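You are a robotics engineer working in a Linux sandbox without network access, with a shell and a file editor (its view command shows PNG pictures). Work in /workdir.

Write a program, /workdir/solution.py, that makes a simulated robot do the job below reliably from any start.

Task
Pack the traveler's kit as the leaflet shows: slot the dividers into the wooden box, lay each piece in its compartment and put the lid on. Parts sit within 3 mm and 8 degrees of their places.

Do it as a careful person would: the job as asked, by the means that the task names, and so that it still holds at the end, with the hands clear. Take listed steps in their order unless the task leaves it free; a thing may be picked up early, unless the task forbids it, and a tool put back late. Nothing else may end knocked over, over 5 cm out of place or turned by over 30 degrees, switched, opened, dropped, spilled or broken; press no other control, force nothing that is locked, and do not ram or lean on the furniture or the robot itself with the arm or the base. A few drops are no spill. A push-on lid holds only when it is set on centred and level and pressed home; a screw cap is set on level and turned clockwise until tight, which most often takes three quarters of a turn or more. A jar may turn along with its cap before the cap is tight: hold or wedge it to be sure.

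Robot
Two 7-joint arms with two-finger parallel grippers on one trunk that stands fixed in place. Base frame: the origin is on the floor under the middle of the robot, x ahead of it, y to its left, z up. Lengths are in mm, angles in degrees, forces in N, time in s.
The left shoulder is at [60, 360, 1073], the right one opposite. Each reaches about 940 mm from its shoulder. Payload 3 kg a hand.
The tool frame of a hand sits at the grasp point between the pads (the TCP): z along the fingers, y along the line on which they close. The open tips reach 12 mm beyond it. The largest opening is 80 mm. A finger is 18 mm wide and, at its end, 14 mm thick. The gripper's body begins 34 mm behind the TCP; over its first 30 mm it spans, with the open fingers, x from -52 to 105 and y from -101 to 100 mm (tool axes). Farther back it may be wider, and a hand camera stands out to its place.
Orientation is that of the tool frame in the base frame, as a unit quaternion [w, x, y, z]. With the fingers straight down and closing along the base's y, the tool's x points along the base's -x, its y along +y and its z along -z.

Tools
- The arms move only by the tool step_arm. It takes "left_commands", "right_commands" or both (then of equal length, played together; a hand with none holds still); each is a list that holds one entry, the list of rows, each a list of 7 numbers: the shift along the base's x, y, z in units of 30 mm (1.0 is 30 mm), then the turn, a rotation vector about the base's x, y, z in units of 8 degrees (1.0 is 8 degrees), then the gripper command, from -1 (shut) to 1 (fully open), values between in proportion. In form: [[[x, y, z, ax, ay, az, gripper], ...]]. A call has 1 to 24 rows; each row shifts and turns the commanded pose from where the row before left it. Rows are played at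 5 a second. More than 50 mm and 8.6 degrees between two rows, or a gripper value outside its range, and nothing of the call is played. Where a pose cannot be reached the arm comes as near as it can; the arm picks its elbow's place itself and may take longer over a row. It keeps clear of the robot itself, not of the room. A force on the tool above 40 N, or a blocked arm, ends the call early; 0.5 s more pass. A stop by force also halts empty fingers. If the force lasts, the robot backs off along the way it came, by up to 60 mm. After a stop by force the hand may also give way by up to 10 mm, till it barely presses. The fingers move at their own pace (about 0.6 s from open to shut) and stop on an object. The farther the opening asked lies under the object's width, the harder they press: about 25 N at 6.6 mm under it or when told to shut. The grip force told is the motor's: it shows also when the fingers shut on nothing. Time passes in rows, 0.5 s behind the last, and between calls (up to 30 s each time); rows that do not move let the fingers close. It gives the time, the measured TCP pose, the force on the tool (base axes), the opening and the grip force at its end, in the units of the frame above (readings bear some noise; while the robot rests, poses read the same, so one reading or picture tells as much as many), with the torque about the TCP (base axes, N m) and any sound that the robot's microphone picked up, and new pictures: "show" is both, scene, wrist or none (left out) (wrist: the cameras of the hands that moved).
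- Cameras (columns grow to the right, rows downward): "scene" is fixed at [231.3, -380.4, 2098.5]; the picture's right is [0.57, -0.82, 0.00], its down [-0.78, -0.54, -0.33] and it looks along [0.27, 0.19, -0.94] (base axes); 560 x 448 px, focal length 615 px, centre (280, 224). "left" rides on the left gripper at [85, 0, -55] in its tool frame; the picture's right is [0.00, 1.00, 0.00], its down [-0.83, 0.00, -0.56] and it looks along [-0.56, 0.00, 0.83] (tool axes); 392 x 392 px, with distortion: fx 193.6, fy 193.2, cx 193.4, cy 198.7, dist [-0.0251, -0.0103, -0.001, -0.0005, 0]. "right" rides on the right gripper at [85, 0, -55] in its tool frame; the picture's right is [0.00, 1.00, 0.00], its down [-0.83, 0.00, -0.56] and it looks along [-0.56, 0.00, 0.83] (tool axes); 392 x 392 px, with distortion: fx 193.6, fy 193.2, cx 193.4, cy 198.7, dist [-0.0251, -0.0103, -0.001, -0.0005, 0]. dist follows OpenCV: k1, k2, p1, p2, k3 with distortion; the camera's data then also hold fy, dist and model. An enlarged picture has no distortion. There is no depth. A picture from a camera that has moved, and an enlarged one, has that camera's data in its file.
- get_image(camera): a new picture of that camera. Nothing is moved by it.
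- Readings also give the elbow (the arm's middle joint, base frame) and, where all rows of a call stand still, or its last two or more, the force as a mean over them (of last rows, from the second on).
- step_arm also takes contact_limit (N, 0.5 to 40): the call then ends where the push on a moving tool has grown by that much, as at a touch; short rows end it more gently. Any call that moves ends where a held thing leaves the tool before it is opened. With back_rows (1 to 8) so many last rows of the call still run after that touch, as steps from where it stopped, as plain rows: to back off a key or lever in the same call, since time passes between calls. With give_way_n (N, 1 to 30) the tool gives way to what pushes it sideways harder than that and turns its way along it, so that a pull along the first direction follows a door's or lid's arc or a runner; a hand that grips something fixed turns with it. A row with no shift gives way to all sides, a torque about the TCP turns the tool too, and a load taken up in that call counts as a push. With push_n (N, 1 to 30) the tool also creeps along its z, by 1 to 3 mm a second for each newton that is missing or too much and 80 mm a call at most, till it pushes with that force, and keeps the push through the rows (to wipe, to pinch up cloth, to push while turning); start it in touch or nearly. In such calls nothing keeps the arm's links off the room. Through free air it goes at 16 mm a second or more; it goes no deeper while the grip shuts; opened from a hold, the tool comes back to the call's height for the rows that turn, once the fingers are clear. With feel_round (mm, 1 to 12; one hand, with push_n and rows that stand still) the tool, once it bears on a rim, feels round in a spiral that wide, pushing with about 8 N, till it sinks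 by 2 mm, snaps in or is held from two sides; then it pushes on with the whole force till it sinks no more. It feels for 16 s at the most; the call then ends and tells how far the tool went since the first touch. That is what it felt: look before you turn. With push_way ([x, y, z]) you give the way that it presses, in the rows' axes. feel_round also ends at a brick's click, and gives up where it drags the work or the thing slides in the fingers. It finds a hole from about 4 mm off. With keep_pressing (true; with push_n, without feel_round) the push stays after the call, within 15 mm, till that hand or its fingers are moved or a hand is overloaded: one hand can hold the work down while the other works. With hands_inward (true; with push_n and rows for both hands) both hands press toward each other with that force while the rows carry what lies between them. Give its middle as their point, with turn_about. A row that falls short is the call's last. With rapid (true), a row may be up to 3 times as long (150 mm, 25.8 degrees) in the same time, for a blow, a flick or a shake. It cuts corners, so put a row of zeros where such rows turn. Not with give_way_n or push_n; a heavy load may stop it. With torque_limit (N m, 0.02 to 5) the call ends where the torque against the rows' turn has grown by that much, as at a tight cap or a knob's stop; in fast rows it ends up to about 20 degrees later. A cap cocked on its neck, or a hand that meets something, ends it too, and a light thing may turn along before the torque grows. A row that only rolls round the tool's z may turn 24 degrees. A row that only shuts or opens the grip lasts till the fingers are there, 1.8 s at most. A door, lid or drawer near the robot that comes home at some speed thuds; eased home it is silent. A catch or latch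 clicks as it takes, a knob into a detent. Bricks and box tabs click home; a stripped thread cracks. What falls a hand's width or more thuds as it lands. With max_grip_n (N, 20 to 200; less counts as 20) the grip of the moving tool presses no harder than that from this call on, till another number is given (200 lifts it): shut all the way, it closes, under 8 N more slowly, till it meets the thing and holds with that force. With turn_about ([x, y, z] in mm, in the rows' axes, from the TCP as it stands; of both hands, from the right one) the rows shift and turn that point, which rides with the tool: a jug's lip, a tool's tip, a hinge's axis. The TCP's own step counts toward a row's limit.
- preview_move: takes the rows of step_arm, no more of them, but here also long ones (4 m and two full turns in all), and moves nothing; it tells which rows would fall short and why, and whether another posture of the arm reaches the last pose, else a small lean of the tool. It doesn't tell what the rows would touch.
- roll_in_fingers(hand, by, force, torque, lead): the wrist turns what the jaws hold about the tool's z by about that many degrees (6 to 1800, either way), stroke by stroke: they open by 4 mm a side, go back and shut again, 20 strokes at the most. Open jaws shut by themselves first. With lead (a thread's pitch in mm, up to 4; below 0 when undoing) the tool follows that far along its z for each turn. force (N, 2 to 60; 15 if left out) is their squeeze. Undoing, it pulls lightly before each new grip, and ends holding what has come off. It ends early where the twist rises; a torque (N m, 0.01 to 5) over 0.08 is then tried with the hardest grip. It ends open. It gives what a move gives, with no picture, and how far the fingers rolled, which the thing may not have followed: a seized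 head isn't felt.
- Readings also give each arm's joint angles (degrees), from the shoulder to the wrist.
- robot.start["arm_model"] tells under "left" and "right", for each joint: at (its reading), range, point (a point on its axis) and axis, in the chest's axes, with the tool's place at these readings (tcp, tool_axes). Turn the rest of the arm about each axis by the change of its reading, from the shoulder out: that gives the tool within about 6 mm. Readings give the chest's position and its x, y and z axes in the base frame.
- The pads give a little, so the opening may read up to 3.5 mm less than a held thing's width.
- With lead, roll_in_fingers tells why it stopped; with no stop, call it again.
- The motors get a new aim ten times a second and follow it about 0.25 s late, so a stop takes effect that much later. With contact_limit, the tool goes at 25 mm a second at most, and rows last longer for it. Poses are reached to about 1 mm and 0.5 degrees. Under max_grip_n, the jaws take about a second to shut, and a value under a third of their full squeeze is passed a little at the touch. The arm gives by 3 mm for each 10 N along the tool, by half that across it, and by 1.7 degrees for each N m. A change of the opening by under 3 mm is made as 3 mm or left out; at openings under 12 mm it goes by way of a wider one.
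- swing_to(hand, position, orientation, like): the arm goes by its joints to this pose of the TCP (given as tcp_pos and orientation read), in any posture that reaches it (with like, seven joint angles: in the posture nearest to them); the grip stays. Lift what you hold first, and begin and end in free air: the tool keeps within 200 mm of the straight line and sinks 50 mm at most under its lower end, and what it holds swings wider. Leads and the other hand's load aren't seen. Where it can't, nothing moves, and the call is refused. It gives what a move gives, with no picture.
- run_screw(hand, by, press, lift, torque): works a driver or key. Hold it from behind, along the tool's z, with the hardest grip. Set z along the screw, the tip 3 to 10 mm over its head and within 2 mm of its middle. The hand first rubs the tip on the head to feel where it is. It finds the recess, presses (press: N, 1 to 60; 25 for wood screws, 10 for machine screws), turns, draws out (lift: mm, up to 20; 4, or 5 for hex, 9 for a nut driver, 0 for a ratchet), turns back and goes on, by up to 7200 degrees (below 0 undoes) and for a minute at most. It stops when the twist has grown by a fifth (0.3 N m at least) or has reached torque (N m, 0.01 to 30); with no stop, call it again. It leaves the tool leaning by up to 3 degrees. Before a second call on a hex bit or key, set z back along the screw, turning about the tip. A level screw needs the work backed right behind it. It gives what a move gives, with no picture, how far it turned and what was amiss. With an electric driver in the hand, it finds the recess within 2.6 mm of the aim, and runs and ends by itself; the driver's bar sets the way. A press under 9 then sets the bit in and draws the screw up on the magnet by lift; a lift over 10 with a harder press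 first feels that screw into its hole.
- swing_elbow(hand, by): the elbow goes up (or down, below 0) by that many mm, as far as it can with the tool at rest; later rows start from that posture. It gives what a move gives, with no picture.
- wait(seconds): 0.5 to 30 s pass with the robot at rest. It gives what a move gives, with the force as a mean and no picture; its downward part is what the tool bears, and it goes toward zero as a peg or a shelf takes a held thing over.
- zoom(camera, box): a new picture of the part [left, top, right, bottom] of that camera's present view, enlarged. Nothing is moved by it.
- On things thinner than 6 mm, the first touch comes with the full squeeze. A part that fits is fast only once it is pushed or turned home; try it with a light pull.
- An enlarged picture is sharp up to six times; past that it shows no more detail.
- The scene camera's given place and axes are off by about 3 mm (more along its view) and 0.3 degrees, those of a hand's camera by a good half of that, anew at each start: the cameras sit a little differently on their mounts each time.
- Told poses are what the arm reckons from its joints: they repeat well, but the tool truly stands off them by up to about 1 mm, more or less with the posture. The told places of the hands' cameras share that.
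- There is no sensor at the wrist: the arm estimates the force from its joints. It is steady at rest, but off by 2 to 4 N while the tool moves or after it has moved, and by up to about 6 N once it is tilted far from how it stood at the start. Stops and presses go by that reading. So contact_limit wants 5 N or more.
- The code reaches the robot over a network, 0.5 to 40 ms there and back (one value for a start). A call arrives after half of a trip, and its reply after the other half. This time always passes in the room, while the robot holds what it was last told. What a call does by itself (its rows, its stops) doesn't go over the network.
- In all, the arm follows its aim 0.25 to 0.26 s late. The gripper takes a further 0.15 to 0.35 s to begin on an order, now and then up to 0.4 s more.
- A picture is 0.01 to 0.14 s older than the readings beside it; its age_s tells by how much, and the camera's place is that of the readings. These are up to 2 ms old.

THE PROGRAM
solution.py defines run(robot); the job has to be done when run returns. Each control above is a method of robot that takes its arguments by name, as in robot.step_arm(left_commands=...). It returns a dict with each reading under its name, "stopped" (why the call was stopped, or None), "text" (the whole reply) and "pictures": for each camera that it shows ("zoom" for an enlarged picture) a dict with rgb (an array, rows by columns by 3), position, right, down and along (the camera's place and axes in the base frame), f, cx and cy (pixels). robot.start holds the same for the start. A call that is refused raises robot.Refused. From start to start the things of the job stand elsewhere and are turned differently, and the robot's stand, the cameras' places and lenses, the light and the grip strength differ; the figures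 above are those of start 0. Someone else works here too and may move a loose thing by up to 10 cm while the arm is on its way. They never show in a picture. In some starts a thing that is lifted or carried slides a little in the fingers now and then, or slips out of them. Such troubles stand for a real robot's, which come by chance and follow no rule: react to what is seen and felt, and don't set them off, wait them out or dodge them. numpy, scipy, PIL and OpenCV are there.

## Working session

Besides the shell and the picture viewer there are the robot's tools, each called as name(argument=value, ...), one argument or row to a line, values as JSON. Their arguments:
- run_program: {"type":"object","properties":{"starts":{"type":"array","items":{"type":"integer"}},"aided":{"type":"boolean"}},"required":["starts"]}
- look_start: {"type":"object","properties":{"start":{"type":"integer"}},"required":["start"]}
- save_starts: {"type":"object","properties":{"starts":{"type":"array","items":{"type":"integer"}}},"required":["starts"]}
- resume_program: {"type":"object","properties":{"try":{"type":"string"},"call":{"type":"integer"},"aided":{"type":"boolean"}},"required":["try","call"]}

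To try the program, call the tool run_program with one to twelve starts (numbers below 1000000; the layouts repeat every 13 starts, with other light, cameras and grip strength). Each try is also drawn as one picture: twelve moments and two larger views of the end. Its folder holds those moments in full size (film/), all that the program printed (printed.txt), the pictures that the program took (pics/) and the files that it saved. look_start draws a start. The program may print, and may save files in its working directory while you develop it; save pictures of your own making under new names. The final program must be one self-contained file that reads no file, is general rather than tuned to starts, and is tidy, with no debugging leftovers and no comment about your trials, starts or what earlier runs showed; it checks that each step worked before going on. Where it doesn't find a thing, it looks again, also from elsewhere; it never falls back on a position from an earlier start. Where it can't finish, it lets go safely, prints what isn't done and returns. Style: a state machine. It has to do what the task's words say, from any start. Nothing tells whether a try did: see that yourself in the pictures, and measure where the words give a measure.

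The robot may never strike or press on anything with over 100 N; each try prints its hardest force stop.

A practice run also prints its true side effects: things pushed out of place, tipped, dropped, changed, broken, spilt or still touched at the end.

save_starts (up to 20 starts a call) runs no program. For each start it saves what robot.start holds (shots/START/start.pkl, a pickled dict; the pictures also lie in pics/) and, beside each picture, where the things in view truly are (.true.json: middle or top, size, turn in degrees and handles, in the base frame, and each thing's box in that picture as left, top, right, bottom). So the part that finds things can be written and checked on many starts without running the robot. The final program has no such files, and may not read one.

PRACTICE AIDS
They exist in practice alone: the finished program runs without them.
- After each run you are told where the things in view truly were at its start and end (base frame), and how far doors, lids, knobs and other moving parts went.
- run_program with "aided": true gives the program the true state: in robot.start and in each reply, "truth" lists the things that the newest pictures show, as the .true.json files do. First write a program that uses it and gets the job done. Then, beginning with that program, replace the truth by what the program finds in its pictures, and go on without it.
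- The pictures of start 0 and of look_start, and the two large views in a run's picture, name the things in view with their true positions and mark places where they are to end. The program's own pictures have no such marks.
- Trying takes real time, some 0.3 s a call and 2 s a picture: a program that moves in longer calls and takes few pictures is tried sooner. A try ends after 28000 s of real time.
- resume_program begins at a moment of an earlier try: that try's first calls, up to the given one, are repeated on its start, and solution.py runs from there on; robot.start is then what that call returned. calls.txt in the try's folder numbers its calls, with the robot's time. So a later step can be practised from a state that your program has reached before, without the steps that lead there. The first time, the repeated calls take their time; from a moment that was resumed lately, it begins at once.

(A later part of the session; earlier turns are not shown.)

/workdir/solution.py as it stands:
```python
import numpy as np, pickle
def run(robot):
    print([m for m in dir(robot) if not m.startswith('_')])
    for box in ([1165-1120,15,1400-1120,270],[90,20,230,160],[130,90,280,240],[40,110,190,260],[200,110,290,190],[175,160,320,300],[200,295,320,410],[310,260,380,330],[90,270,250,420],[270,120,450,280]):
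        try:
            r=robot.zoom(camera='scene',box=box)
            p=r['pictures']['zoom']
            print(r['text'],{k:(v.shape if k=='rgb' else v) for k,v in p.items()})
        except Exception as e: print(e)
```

View /workdir/view/m2.png

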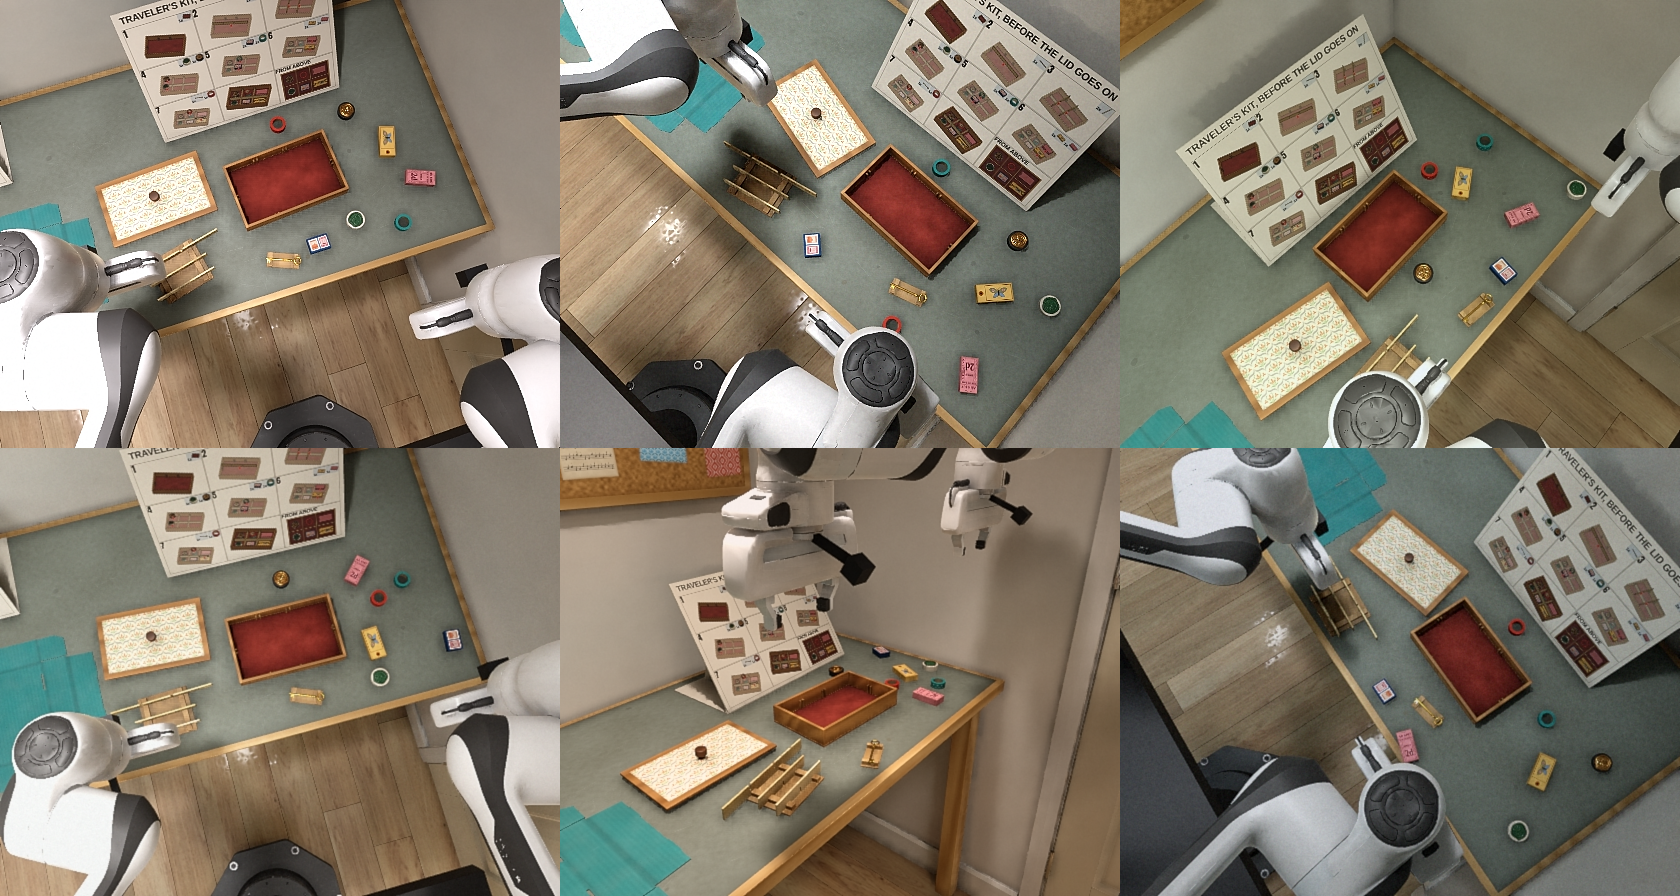

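```bash
cd /workdir; ls runs/002_start2 runs/002_start2/*/; head -c 1500 runs/002_start2/printed.txt; cat runs/002_start2/calls.txt; python3 -c "
import cv2,numpy as np,glob
f=sorted(glob.glob('runs/002_start2/pics/*zoom*.png'))
ims=[cv2.imread(x) for x in f]
cv2.imwrite('view/a.png',np.vstack([np.hstack(ims[1:3]),np.hstack(ims[3:5])]))
cv2.imwrite('view/b.png',np.vstack([np.hstack(ims[5:7]),np.hstack(ims[7:9])]))
"
```

```text
runs/002_start2:
calls.txt
film
film.png
pics
printed.txt
solution.py

runs/002_start2/film/:
00_0s.png
01_0s.png
02_0s.png
03_0s.png
04_0s.png
05_0s.png
06_0s.png
07_0s.png
08_0s.png
09_0s.png
10_0s.png
11_0s.png

runs/002_start2/pics/:
000_left.json
000_left.png
000_right.json
000_right.png
000_scene.json
000_scene.png
001_zoom.json
001_zoom.png
002_zoom.json
002_zoom.png
003_zoom.json
003_zoom.png
004_zoom.json
004_zoom.png
005_zoom.json
005_zoom.png
006_zoom.json
006_zoom.png
007_zoom.json
007_zoom.png
008_zoom.json
008_zoom.png
009_zoom.json
009_zoom.png
010_zoom.json
010_zoom.png
['Refused', 'start']
1.76 times; it has an f, cx and cy of its own {'position': array([ 493.7,  174.7, 1786.7]), 'right': array([-0.7788, -0.6272,  0.    ]), 'down': array([-0.5706,  0.7084, -0.4154]), 'along': array([ 0.2606, -0.3235, -0.9096]), 'f': 940.5, 'cx': 486.4, 'cy': 367.2, 'age_s': 0.035, 'rgb': (448, 560, 3)}
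3.20 times; it has an f, cx and cy of its own {'position': array([ 493.7,  174.7, 1786.7]), 'right': array([-0.7788, -0.6272,  0.    ]), 'down': array([-0.5706,  0.7084, -0.4154]), 'along': array([ 0.2606, -0.3235, -0.9096]), 'f': 1713.0, 'cx': 664.0, 'cy': 652.8, 'age_s': 0.022, 'rgb': (448, 560, 3)}
2.99 times; it has an f, cx and cy of its own {'position': array([ 493.7,  174.7, 1786.7]), 'right': array([-0.7788, -0.6272,  0.    ]), 'down': array([-0.5706,  0.7084, -0.4154]), 'along': array([ 0.2606, -0.3235, -0.9096]), 'f': 1598.8, 'cx': 504.0, 'cy': 400.2, 'age_s': 0.019, 'rgb': (448, 560, 3)}
2.99 times; it has an f, cx and cy of its own {'position': array([ 493.7,  174.7, 1786.7]), 'right': array([-0.7788, -0.6272,  0.    ]), 'down': array([-0.5706,  0.7084, -0.4154]), 'along': array([ 0.2606, -0.3235, -0.9096]), 'f': 1598.8, 'cx': 772.8, 'cy': 340.5, 'age_s': 0.039, 'rgb': (448, 560, 3)}
5.60 times; it has an f, cx and cy of its own {'position': array([ 493.7,  174.7, 1786.7]), 'right': array([-0.7788, -0.6272,  0.    ]), 'down': array([-0.5706,  0.7084, -0.4154]), 'along': array([ 0.2606, -0.3235, -0.9096]), 'f': 2997.8, 'cx': 476.0, 'cy': 638.4, 'ag1 0.0 s zoom
2 0.0 s zoom
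3 0.1 s zoom
4 0.1 s zoom
5 0.1 s zoom
6 0.1 s zoom
7 0.2 s zoom
8 0.2 s zoom
9 0.2 s zoom
10 0.2 s zoom
```

View /workdir/view/a.png

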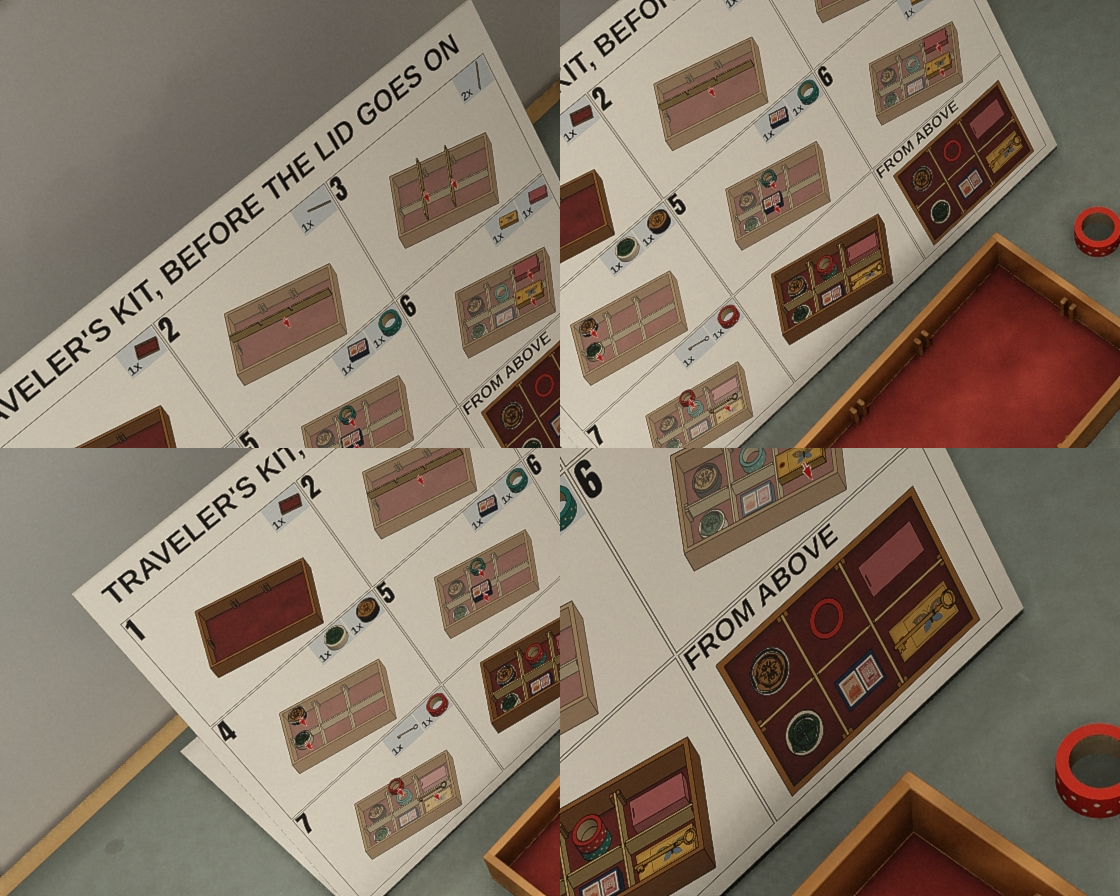

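View /workdir/view/b.png

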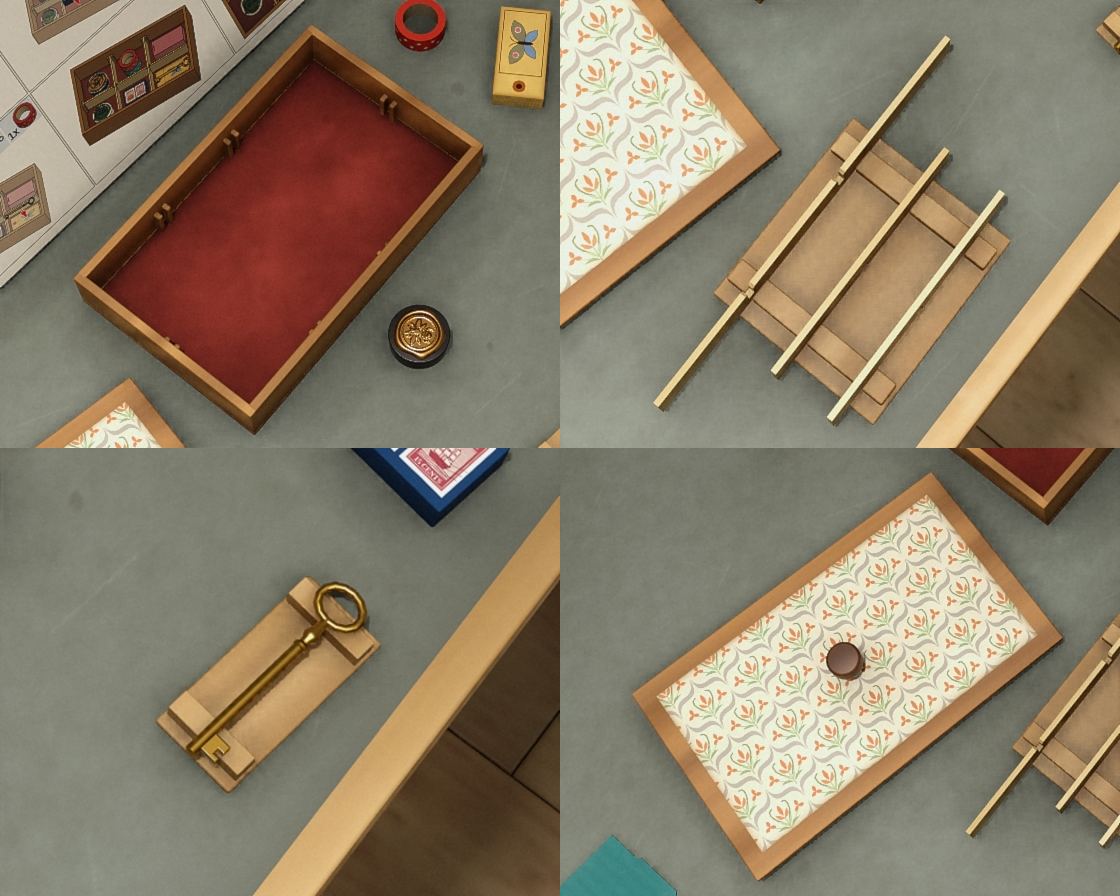

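View /workdir/runs/002_start2/film.png

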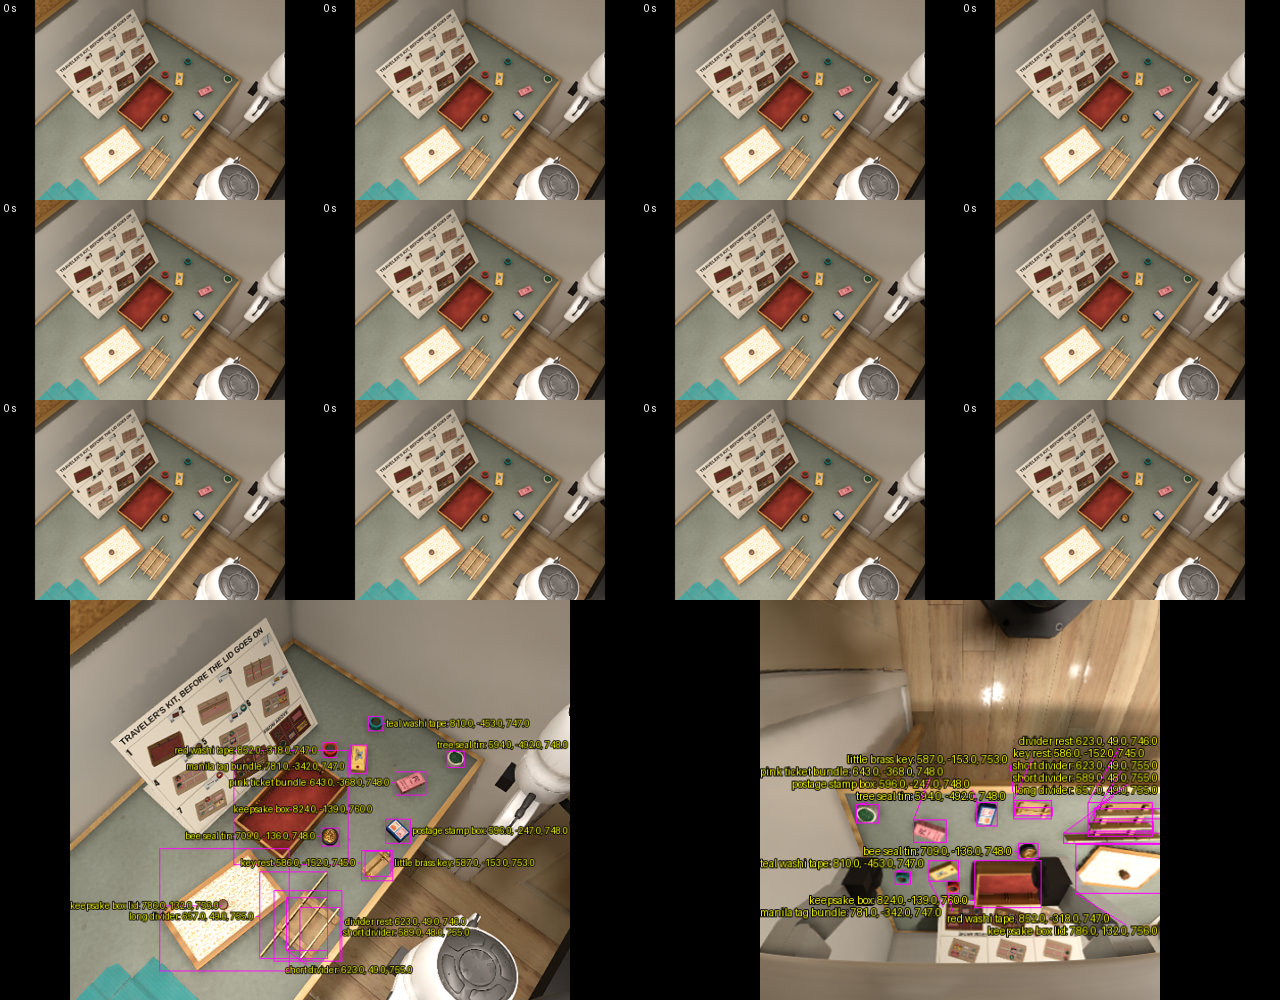

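```bash
cd /workdir; mkdir -p dev; cat > dev/x0.py <<'E'
import numpy as np, pickle, cv2
from scipy.spatial.transform import Rotation as Rot
def Rq(q): return Rot.from_quat([q[1],q[2],q[3],q[0]]).as_matrix()
def qR(R):
    q=Rot.from_matrix(R).as_quat(); return [float(q[3]),float(q[0]),float(q[1]),float(q[2])]
def Rz(a): return Rot.from_euler('z',a,degrees=True).as_matrix()
def Ry(a): return Rot.from_euler('y',a,degrees=True).as_matrix()
def Rx(a): return Rot.from_euler('x',a,degrees=True).as_matrix()
DOWN=np.diag([-1.,1,-1])
class A:
    def __init__(s,robot): s.r=robot; s.st=robot.start; s.g={'left':1,'right':1}
    def pose(s,h): return np.array(s.st[h+'_tcp_pos']),Rq(s.st[h+'_orientation'])
    def rows(s,h,p,R,step=40,ang=7.5,g=None):
        p0,R0=s.pose(h); d=np.array(p,float)-p0; w=np.degrees(Rot.from_matrix(R@R0.T).as_rotvec())
        n=max(1,int(np.ceil(max(np.linalg.norm(d)/step,np.linalg.norm(w)/ang))))
        return [[*map(float,d/n/30),*map(float,w/n/8),s.g[h] if g is None else g] for _ in range(n)]
    def go(s,h,p,R,step=40,ang=7.5,**k):
        rows=s.rows(h,p,R,step,ang)
        while rows:
            s.st=s.r.step_arm(**{h+'_commands':[rows[:24]]},**k); rows=rows[24:]
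            if s.st['stopped']: print('STOP',s.st['stopped']); break
        p1,R1=s.pose(h)
        print('go',h,np.round(p,1),'err',np.round(p1-p,1),round(np.degrees(Rot.from_matrix(R1@R.T).magnitude()),2),s.st[h+'_joint angles'],s.st[h+'_ft_force'],'t',s.st['t'])
    def grip(s,h,w,n=1,**k):
        s.g[h]=w/40-1
        s.st=s.r.step_arm(**{h+'_commands':[[[0,0,0,0,0,0,s.g[h]]]*n]},**k)
        print('grip',w,s.st[h+'_width'],s.st[h+'_finger_force'],s.st[h+'_ft_force'],'t',s.st['t'])
    def zoomat(s,cam,X,z):
        if cam=='scene': c=s.r.start['pictures']['scene']; C=c['position']; M=np.array([c['right'],c['down'],c['along']]); W,H=560,448
        else:
            c=s.r.start['pictures'][cam]; p,R=s.pose(cam); C=p+R@[85,0,-55]; M=np.array([[0,1,0],[-.8264,0,-.5632],[-.5632,0,.8264]])@R.T; W=H=392
        v=M@(np.array(X)-C); u=c['f']*v[:2]/v[2]+[c['cx'],c['cy']]
        b=[u[0]-W/2/z,u[1]-H/2/z,u[0]+W/2/z,u[1]+H/2/z]
        try: return s.r.zoom(camera=cam,box=[int(round(x)) for x in b])['pictures']['zoom']
        except s.r.Refused as e: print('refused',e,b)
E
cat > dev/e1.py <<'E'
def run(robot):
    a=A(robot)
    for P,t in (([850,-360,760],0),([860,-360,760],0),([900,-360,760],0),([900,-360,760],20),([933,-458,757],35),([911,-113,757],40),([911,-113,757],48)):
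        az=np.degrees(np.arctan2(P[1]+360,P[0]-60))
        R=Rz(az)@Ry(-t)@DOWN
        r=robot.preview_move(right_commands=[a.rows('right',P,R,step=100,ang=20)])
        print(P,t,r['text'], [k for k in r])
    a.go('right',[700,-170,960],Ry(-22)@DOWN,show='both')
    a.go('right',[840,-170,900],Ry(-28)@DOWN,show='both')
    for y in range(0,392-97,98):
        for x in range(0,392-97,98):
            if y<290: robot.zoom(camera='right',box=[x,y,x+98,y+98])
E
cat dev/x0.py dev/e1.py > solution.py
python3 -c "
import pickle,numpy as np
c=pickle.load(open('shots/2/start.pkl','rb'))['pictures']['scene']
def bp(u,v,z):
    d=c['right']*(u-c['cx'])/c['f']+c['down']*(v-c['cy'])/c['f']+c['along']; return c['position']+d*(z-c['position'][2])/d[2]
print(bp(142,265,740),bp(277,141,740),bp(461,177,740),bp(250,47,740),bp(265,447,740))
"
```

```text
[958.0806571   55.12205837 740.        ] [ 931.40418984 -357.60281931  740.        ] [ 550.48109983 -541.90603412  740.        ] [1161.80091271 -533.61206818  740.        ] [536.93277511 164.24578848 740.        ]
```

run_program(
  starts=[2],
)

```text
start 2: the program ran to its end; ended at 5 s after 21 calls; force stops 0; side effects: none; picture: runs/003_start2/film.png
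truly, at the start (base frame, mm): keepsake box middle [824.0, -139.0, 760.0], turned -89.0 degrees; long divider middle [657.0, 49.0, 755.0], turned -89.0 degrees; short divider middle [589.0, 48.0, 755.0], turned -89.0 degrees; short divider middle [623.0, 49.0, 755.0], turned -89.0 degrees; bee seal tin middle [709.0, -136.0, 748.0], turned -69.0 degrees; tree seal tin middle [594.0, -492.0, 748.0], turned -32.0 degrees; teal washi tape middle [810.0, -453.0, 747.0], turned 35.0 degrees; postage stamp box middle [596.0, -247.0, 748.0], turned 171.0 degrees; pink ticket bundle middle [643.0, -368.0, 748.0], turned -115.0 degrees; manila tag bundle middle [781.0, -342.0, 747.0], turned -58.0 degrees; red washi tape middle [852.0, -318.0, 747.0], turned -6.0 degrees; little brass key middle [587.0, -153.0, 753.0], turned -98.0 degrees; keepsake box lid middle [786.0, 132.0, 756.0], turned -102.0 degrees; key rest middle [586.0, -152.0, 745.0], turned -98.0 degrees; divider rest middle [623.0, 49.0, 746.0], turned -89.0 degrees
truly, at the end (base frame, mm): keepsake box middle [824.0, -139.0, 760.0], turned -89.0 degrees; long divider middle [657.0, 49.0, 755.0], turned -89.0 degrees; short divider middle [589.0, 48.0, 755.0], turned -89.0 degrees; short divider middle [623.0, 49.0, 755.0], turned -89.0 degrees; bee seal tin middle [709.0, -136.0, 748.0], turned -69.0 degrees; tree seal tin middle [594.0, -492.0, 748.0], turned -32.0 degrees; teal washi tape middle [810.0, -453.0, 747.0], turned 35.0 degrees; postage stamp box middle [596.0, -247.0, 748.0], turned 171.0 degrees; pink ticket bundle middle [643.0, -368.0, 748.0], turned -115.0 degrees; manila tag bundle middle [781.0, -342.0, 747.0], turned -58.0 degrees; red washi tape middle [852.0, -318.0, 747.0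], turned -6.0 degrees; little brass key middle [587.0, -153.0, 753.0], turned -98.0 degrees; keepsake box lid middle [786.0, 132.0, 756.0], turned -102.0 degrees; leaflet middle [1031.0, -155.0, 873.0], turned -93.0 degrees; key rest middle [586.0, -152.0, 745.0], turned -98.0 degrees; divider rest middle [623.0, 49.0, 746.0], turned -89.0 degrees
[850, -360, 760] 0 every row is in reach ['stopped', 'text', 'every row is in reach', 'pictures']
[860, -360, 760] 0 every row is in reach ['stopped', 'text', 'every row is in reach', 'pictures']
[900, -360, 760] 0 right hand would fall short: row 6 (row 6: the arm is stretched; short by 43.0 mm and 0.0 degrees; no clear posture reaches the last pose from here) ['stopped', 'text', 'right hand would fall short', 'pictures']
[900, -360, 760] 20 every row is in reach ['stopped', 'text', 'every row is in reach', 'pictures']
[933, -458, 757] 35 every row is in reach ['stopped', 'text', 'every row is in reach', 'pictures']
[911, -113, 757] 40 every row is in reach ['stopped', 'text', 'every row is in reach', 'pictures']
[911, -113, 757] 48 every row is in reach ['stopped', 'text', 'every row is in reach', 'pictures']
go right [ 700 -170  960] err [ 0.2 -0.4  0.3] 0.12 [9.5, 20.3, 7.2, 115.4, -20.5, 24.5, 33.1] [1.0, 1.2, 2.1] t 3.0
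go right [ 840 -170  900] err [0.  0.6 0.6] 0.26 [10.6, 46.5, 3.8, 83.4, -21.8, 24.3, 30.6] [-0.9, 1.1, 3.0] t 5.1
```

```bash
cd /workdir; ls runs/003_start2/pics/*.png; python3 -c "
import cv2,numpy as np,glob
f=sorted(glob.glob('runs/003_start2/pics/*zoom*.png'))
ims=[cv2.imread(x) for x in f]
print(ims[0].shape)
cv2.imwrite('view/a.png',np.vstack([np.hstack(ims[i*4:i*4+4]) for i in range(3)]))
"
```

```text
runs/003_start2/pics/000_left.png
runs/003_start2/pics/000_right.png
runs/003_start2/pics/000_scene.png
runs/003_start2/pics/008_right.png
runs/003_start2/pics/008_scene.png
runs/003_start2/pics/009_right.png
runs/003_start2/pics/009_scene.png
runs/003_start2/pics/010_zoom.png
runs/003_start2/pics/011_zoom.png
runs/003_start2/pics/012_zoom.png
runs/003_start2/pics/013_zoom.png
runs/003_start2/pics/014_zoom.png
runs/003_start2/pics/015_zoom.png
runs/003_start2/pics/016_zoom.png
runs/003_start2/pics/017_zoom.png
runs/003_start2/pics/018_zoom.png
runs/003_start2/pics/019_zoom.png
runs/003_start2/pics/020_zoom.png
runs/003_start2/pics/021_zoom.png
(392, 392, 3)
```

View /workdir/view/a.png

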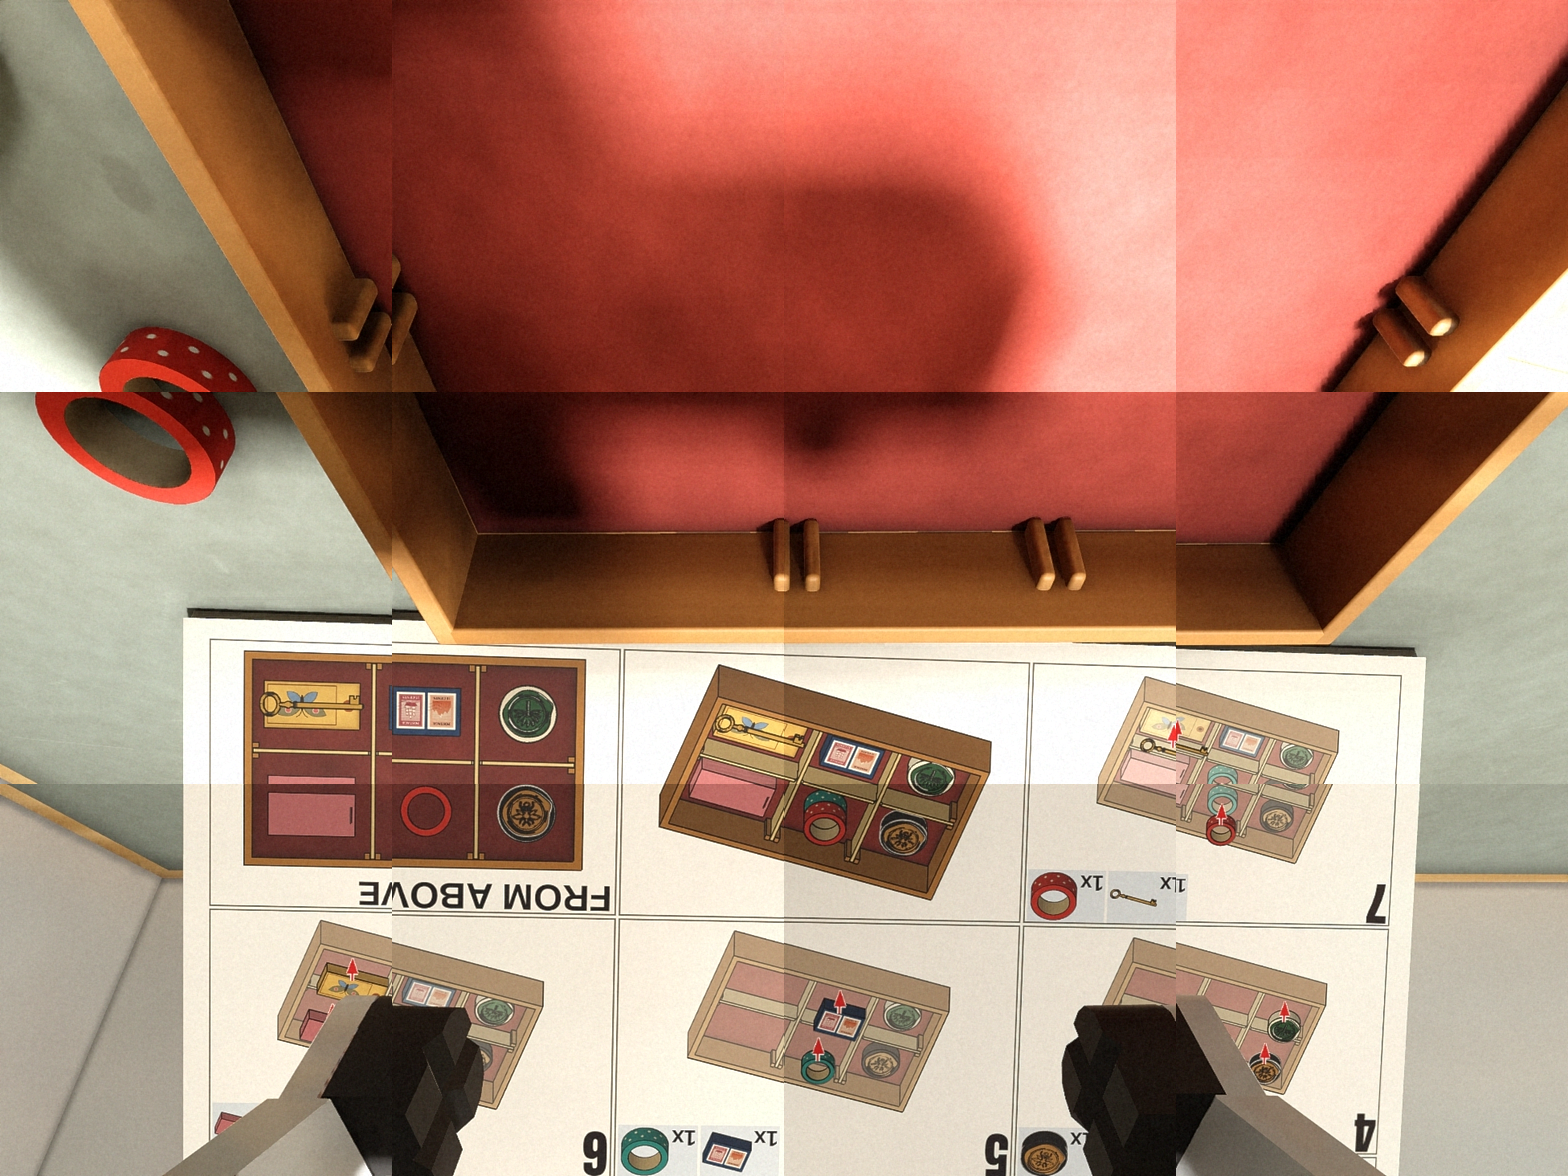

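```bash
cd /workdir; cat > dev/e2.py <<'E'
def run(robot):
    a=A(robot); out={}
    def shot(name,X,z,cam='right'):
        p=a.zoomat(cam,X,z)
        if p is not None: out.setdefault(name,[]).append(dict(p,tcp=a.pose('right')[0],R=a.pose('right')[1],w=a.st['right_width']))
    a.go('left',[400,450,1050],DOWN)
    a.go('right',[700,-170,960],Ry(-22)@DOWN)
    a.go('right',[880,-288,880],Ry(-20)@DOWN)
    shot('leaf',[966,-288,790],3)
    for dy in (-28,28):
        for dz in (-14,14): shot('leaf',[966+dz*.6,-288+dy,790+dz],6)
    a.go('right',[870,-160,880],Ry(-22)@DOWN)
    shot('leaf2',[972,-155,790],3)
    a.go('right',[800,-139,920],DOWN)
    shot('box',[824,-139,770],1.5)
    for dx in (-50,50):
        for dy in (-90,0,90): shot('box',[824+dx,-139+dy,770],4)
    a.go('right',[760,-139,920],Rz(90)@DOWN)
    shot('box',[824,-139,770],1.3)
    for dx in (-50,50):
        for dy in (-90,0,90): shot('box',[824+dx,-139+dy,770],4)
    P={'bee':[709,-136,752],'key':[587,-153,752],'stamp':[596,-247,752],'pink':[643,-368,752],'tree':[594,-492,752],'teal':[810,-453,752],'manila':[781,-342,752],'red':[852,-318,752]}
    for n,X in P.items():
        a.go('right',[min(X[0]+60,845),X[1],880],DOWN)
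        shot(n,X,4 if n not in('key','pink','manila') else 3.5)
        a.go('right',[X[0]-60,X[1],830],DOWN)
        shot(n,X,4 if n not in('key','pink','manila') else 3.5)
    a.go('right',[600,-200,900],DOWN)
    a.go('right',[690,49,880],DOWN)
    shot('div',[623,49,760],1.4)
    for dy in (-70,0,70): shot('div',[630,49+dy,760],3.2)
    a.go('right',[560,49,810],DOWN)
    shot('div',[623,49,760],1.4)
    for dy in (-70,0,70): shot('div',[630,49+dy,760],3.2)
    a.go('right',[720,49,900],DOWN)
    shot('lid',[786,132,750],1.5)
    a.go('right',[700,100,800],Ry(-10)@DOWN)
    shot('lid',[786,132,750],1.5)
    shot('lid',[786,132,760],5)
    shot('lid',[700,40,745],4)
    a.go('right',[600,-100,900],DOWN)
    for w in (80,40,20,0):
        a.grip('right',w)
        p,R=a.pose('right')
        shot('fing',p,2.2)
        shot('fing_s',p+[0,0,20],6,'scene')
    pickle.dump(out,open('out.pkl','wb'))
E
cat dev/x0.py dev/e2.py > solution.py
```

```text
(no output)
```

run_program(
  starts=[2],
)

```text
start 2: the program ran to its end; ended at 52 s after 88 calls; force stops 4, the hardest at 40 N; side effects: none; picture: runs/004_start2/film.png
truly, at the start (base frame, mm): keepsake box middle [824.0, -139.0, 760.0], turned -89.0 degrees; long divider middle [657.0, 49.0, 755.0], turned -89.0 degrees; short divider middle [589.0, 48.0, 755.0], turned -89.0 degrees; short divider middle [623.0, 49.0, 755.0], turned -89.0 degrees; bee seal tin middle [709.0, -136.0, 748.0], turned -69.0 degrees; tree seal tin middle [594.0, -492.0, 748.0], turned -32.0 degrees; teal washi tape middle [810.0, -453.0, 747.0], turned 35.0 degrees; postage stamp box middle [596.0, -247.0, 748.0], turned 171.0 degrees; pink ticket bundle middle [643.0, -368.0, 748.0], turned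 -115.0 degrees; manila tag bundle middle [781.0, -342.0, 747.0], turned -58.0 degrees; red washi tape middle [852.0, -318.0, 747.0], turned -6.0 degrees; little brass key middle [587.0, -153.0, 753.0], turned -98.0 degrees; keepsake box lid middle [786.0, 132.0, 756.0], turned -102.0 degrees; key rest middle [586.0, -152.0, 745.0], turned -98.0 degrees; divider rest middle [623.0, 49.0, 746.0], turned -89.0 degrees
truly, at the end (base frame, mm): keepsake box middle [824.0, -139.0, 760.0], turned -89.0 degrees; long divider middle [657.0, 49.0, 755.0], turned -89.0 degrees; short divider middle [589.0, 48.0, 755.0], turned -89.0 degrees; short divider middle [623.0, 49.0, 755.0], turned -89.0 degrees; bee seal tin middle [709.0, -136.0, 748.0], turned -69.0 degrees; tree seal tin middle [594.0, -492.0, 748.0], turned -32.0 degrees; teal washi tape middle [810.0, -453.0, 747.0], turned 35.0 degrees; postage stamp box middle [596.0, -247.0, 748.0], turned 171.0 degrees; pink ticket bundle middle [643.0, -368.0, 748.0], turned -115.0 degrees; manila tag bundle middle [781.0, -342.0, 747.0], turned -58.0 degrees; red washi tape middle [852.0, -318.0, 747.0], turned -6.0 degrees; little brass key middle [587.0, -153.0, 753.0], turned -98.0 degrees; keepsake box lid middle [786.0, 132.0, 756.0], turned -102.0 degrees; key rest middle [586.0, -152.0, 745.0], turned -98.0 degrees; divider rest middle [623.0, 49.0, 746.0], turned -89.0 degrees; teal box left side middle [606.0, 489.0, 741.0], turned to 0.0 degrees (shut 90.0, open 0.0)
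truly, parts that move: teal box left side turns from 90 (shut) to 0 (open) degrees: 0 at the start, 0 to 0 on the way, 0 at the end; teal box left front ear turns from 90 (shut) to 0 (open) degrees: -0 at the start, -0 to -0 on the way, -0 at the end; teal box inner wall turns from 90 (shut) to 0 (open) degrees: -0 at the start, -0 to -0 on the way, -0 at the end; teal box wall top turns from 90 (shut) to 0 (open) degrees: -0 at the start, -0 to -0 on the way, -0 at the end
[75.7 40.3 28.1] 2.64 [-14.6, 20.9, 5.2, 125.4, -5.8, 34.4, -7.1] [-1.4, 4.5, 3.5] t 30.4
STOP stopped in row 2 (right hand): the force on the tool passed its limit at 40 N (the readings are from after the stop); the commanded pose is now the measured one
go right [ 845 -453  880] err [-228.2    1.   -21.4] 2.11 [-14.3, 21.7, 5.0, 124.0, -5.9, 34.8, -6.3] [-1.9, 2.2, 1.5] t 31.2
STOP stopped in row 4 (right hand): the force on the tool passed its limit at 40 N (the readings are from after the stop); the commanded pose is now the measured one
go right [ 750 -453  830] err [-3.6  1.9  0.8] 0.63 [-11.4, 42.6, 4.6, 92.3, -5.2, 45.5, -4.4] [-0.9, 2.5, 2.4] t 32.9
go right [ 841 -342  880] err [-1.1  0.6 -0.7] 0.49 [-1.9, 57.5, 5.6, 57.6, -4.9, 65.5, 3.2] [-0.5, 1.7, 1.8] t 34.2
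go right [ 721 -342  830] err [ 0.2 -0.6  0.5] 0.23 [-3.6, 37.8, 5.5, 101.3, -5.3, 40.9, 4.8] [0.4, 0.3, 1.7] t 35.5
go right [ 845 -318  880] err [0.5 0.8 0.6] 0.11 [0.3, 59.4, 5.2, 54.0, -4.9, 67.0, 4.9] [-1.2, 0.3, 1.5] t 36.9
go right [ 792 -318  830] err [-0.9 -1.   1. ] 0.26 [-0.7, 49.6, 5.2, 79.6, -5.2, 50.8, 5.9] [0.0, 1.3, 1.8] t 37.8
go right [ 600 -200  900] err [ 0.3  0.8 -1. ] 0.11 [7.6, 16.8, 9.0, 124.3, -4.2, 39.0, 19.5] [-0.5, 2.4, 1.3] t 39.7
go right [690  49 880] err [ 0.  -0.2  0.4] 0.26 [26.2, 49.7, 9.8, 72.1, -8.8, 59.2, 37.2] [-1.1, 0.0, 1.7] t 41.6
refused -46 is not a number from 0 to 392 [np.float64(54.24984468731003), np.float64(-45.7262559530717), np.float64(334.24984468731003), np.float64(234.2737440469283)]
go right [560  49 810] err [-0.1  0.4  0.4] 0.53 [28.0, 38.5, 11.9, 104.8, -11.6, 37.5, 46.2] [2.3, 1.7, 1.6] t 43.0
refused 410 is not a number from 0 to 392 [np.float64(52.20144810235141), np.float64(130.07121497527152), np.float64(332.2014481023514), np.float64(410.0712149752715)]
go right [720  49 900] err [-0.2 -0.1 -1.2] 0.69 [25.5, 55.4, 10.7, 58.9, -9.1, 66.9, 35.3] [-0.1, 0.2, 1.0] t 44.5
go right [700 100 800] err [ 1.5 -0.6  1.5] 0.42 [32.8, 60.8, 5.7, 65.8, -15.3, 46.3, 45.6] [-1.1, 0.0, 2.4] t 45.7
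refused 394 is not a number from 0 to 392 [np.float64(96.7162907835307), np.float64(132.89101305998625), np.float64(358.04962411686404), np.float64(394.2243463933196)]
go right [ 600 -100  900] err [-1.5 -0.2 -0.9] 0.57 [15.0, 21.7, 11.1, 116.9, -6.3, 41.7, 29.6] [-1.0, 2.2, 0.2] t 47.8
grip 80 80.0 0.0 [-1.0, 1.3, -0.1] t 48.5
grip 40 40.0 0.1 [-1.1, 1.6, 0.3] t 49.7
grip 20 20.0 0.1 [-1.1, 1.6, 0.1] t 50.8
grip 0 0.0 26.8 [-0.9, 1.4, 0.2] t 52.0
```

```bash
cd /workdir; cut -c1-220 runs/004_start2/printed.txt | sed -n 1,40p | grep -v "^go right \[ *[78]" | head -40; cp runs/004_start2/out.pkl dev/d2.pkl; python3 -c "
import pickle,cv2,numpy as np
o=pickle.load(open('dev/d2.pkl','rb'))
print({k:len(v) for k,v in o.items()})
L=[p['rgb'][::-1,::-1,::-1] for p in o['leaf']]
a=np.vstack([np.hstack([L[4],L[2]]),np.hstack([L[3],L[1]])])
b=cv2.resize(np.ascontiguousarray(L[0]),None,fx=2,fy=2,interpolation=cv2.INTER_CUBIC)
cv2.imwrite('view/a.png',np.hstack([a,b]))
"
```

```text
go left [ 400  450 1050] err [-0.2 -1.   0.3] 0.0 [8.5, -36.8, -22.1, 154.3, -14.9, 61.3, -2.2] [0.0, 0.5, -0.4] t 3.3
refused -15 is not a number from 0 to 392 [np.float64(-15.301147402453125), np.float64(10.43776574204935), np.float64(286.2373141360084), np.float64(311.9762272805109)]
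go right [ 649 -136  830] err [-0.6  0.1  0.1] 0.47 [9.2, 33.9, 12.0, 109.4, -11.2, 37.3, 28.1] [1.5, 0.6, 1.8] t 19.7
go right [ 647 -153  880] err [-0.3 -0.4 -0.2] 0.36 [6.7, 27.7, 13.3, 110.9, -8.7, 42.7, 25.0] [-0.2, 1.0, 1.3] t 20.8
go right [ 527 -153  830] err [ 1.  -0.2  0.5] 0.41 [9.4, 19.3, 13.3, 135.1, -10.3, 26.1, 31.1] [-0.8, 1.1, 1.9] t 22.1
go right [ 656 -247  880] err [-0.3  0.2 -0.7] 0.43 [0.1, 25.3, 11.0, 114.5, -7.1, 41.2, 15.4] [-0.1, 0.6, 1.0] t 23.6
go right [ 536 -247  830] err [-0.9  0.   0.4] 0.49 [1.5, 16.5, 10.9, 139.5, -7.9, 24.4, 19.7] [-1.3, 0.0, 1.2] t 25.0
go right [ 583 -368  830] err [ 0.4 -0.2  0.1] 0.47 [-8.8, 20.3, 7.4, 132.8, -5.6, 26.7, 3.0] [1.1, -0.2, 2.3] t 28.0
STOP stopped in row 4 (right hand): the force on the tool passed its limit at 40 N (the readings are from after the stop); the commanded pose is now the measured one
go right [ 654 -492  880] err [-19.9  41.4 -15.7] 0.36 [-14.7, 23.2, 5.8, 120.4, -4.0, 36.9, -6.2] [-3.0, 4.8, 3.4] t 29.4
STOP stopped in row 3 (right hand): the force on the tool passed its limit at 40 N (the readings are from after the stop); the commanded pose is now the measured one
go right [ 534 -492  830] err [75.7 40.3 28.1] 2.64 [-14.6, 20.9, 5.2, 125.4, -5.8, 34.4, -7.1] [-1.4, 4.5, 3.5] t 30.4
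STOP stopped in row 2 (right hand): the force on the tool passed its limit at 40 N (the readings are from after the stop); the commanded pose is now the measured one
STOP stopped in row 4 (right hand): the force on the tool passed its limit at 40 N (the readings are from after the stop); the commanded pose is now the measured one
go right [ 600 -200  900] err [ 0.3  0.8 -1. ] 0.11 [7.6, 16.8, 9.0, 124.3, -4.2, 39.0, 19.5] [-0.5, 2.4, 1.3] t 39.7
go right [690  49 880] err [ 0.  -0.2  0.4] 0.26 [26.2, 49.7, 9.8, 72.1, -8.8, 59.2, 37.2] [-1.1, 0.0, 1.7] t 41.6
refused -46 is not a number from 0 to 392 [np.float64(54.24984468731003), np.float64(-45.7262559530717), np.float64(334.24984468731003), np.float64(234.2737440469283)]
go right [560  49 810] err [-0.1  0.4  0.4] 0.53 [28.0, 38.5, 11.9, 104.8, -11.6, 37.5, 46.2] [2.3, 1.7, 1.6] t 43.0
refused 410 is not a number from 0 to 392 [np.float64(52.20144810235141), np.float64(130.07121497527152), np.float64(332.2014481023514), np.float64(410.0712149752715)]
refused 394 is not a number from 0 to 392 [np.float64(96.7162907835307), np.float64(132.89101305998625), np.float64(358.04962411686404), np.float64(394.2243463933196)]
go right [ 600 -100  900] err [-1.5 -0.2 -0.9] 0.57 [15.0, 21.7, 11.1, 116.9, -6.3, 41.7, 29.6] [-1.0, 2.2, 0.2] t 47.8
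grip 80 80.0 0.0 [-1.0, 1.3, -0.1] t 48.5
grip 40 40.0 0.1 [-1.1, 1.6, 0.3] t 49.7
grip 20 20.0 0.1 [-1.1, 1.6, 0.1] t 50.8
grip 0 0.0 26.8 [-0.9, 1.4, 0.2] t 52.0
{'leaf': 5, 'leaf2': 1, 'box': 13, 'bee': 2, 'key': 2, 'stamp': 2, 'pink': 2, 'tree': 2, 'teal': 2, 'manila': 2, 'red': 2, 'div': 6, 'lid': 3, 'fing': 4, 'fing_s': 4}
```

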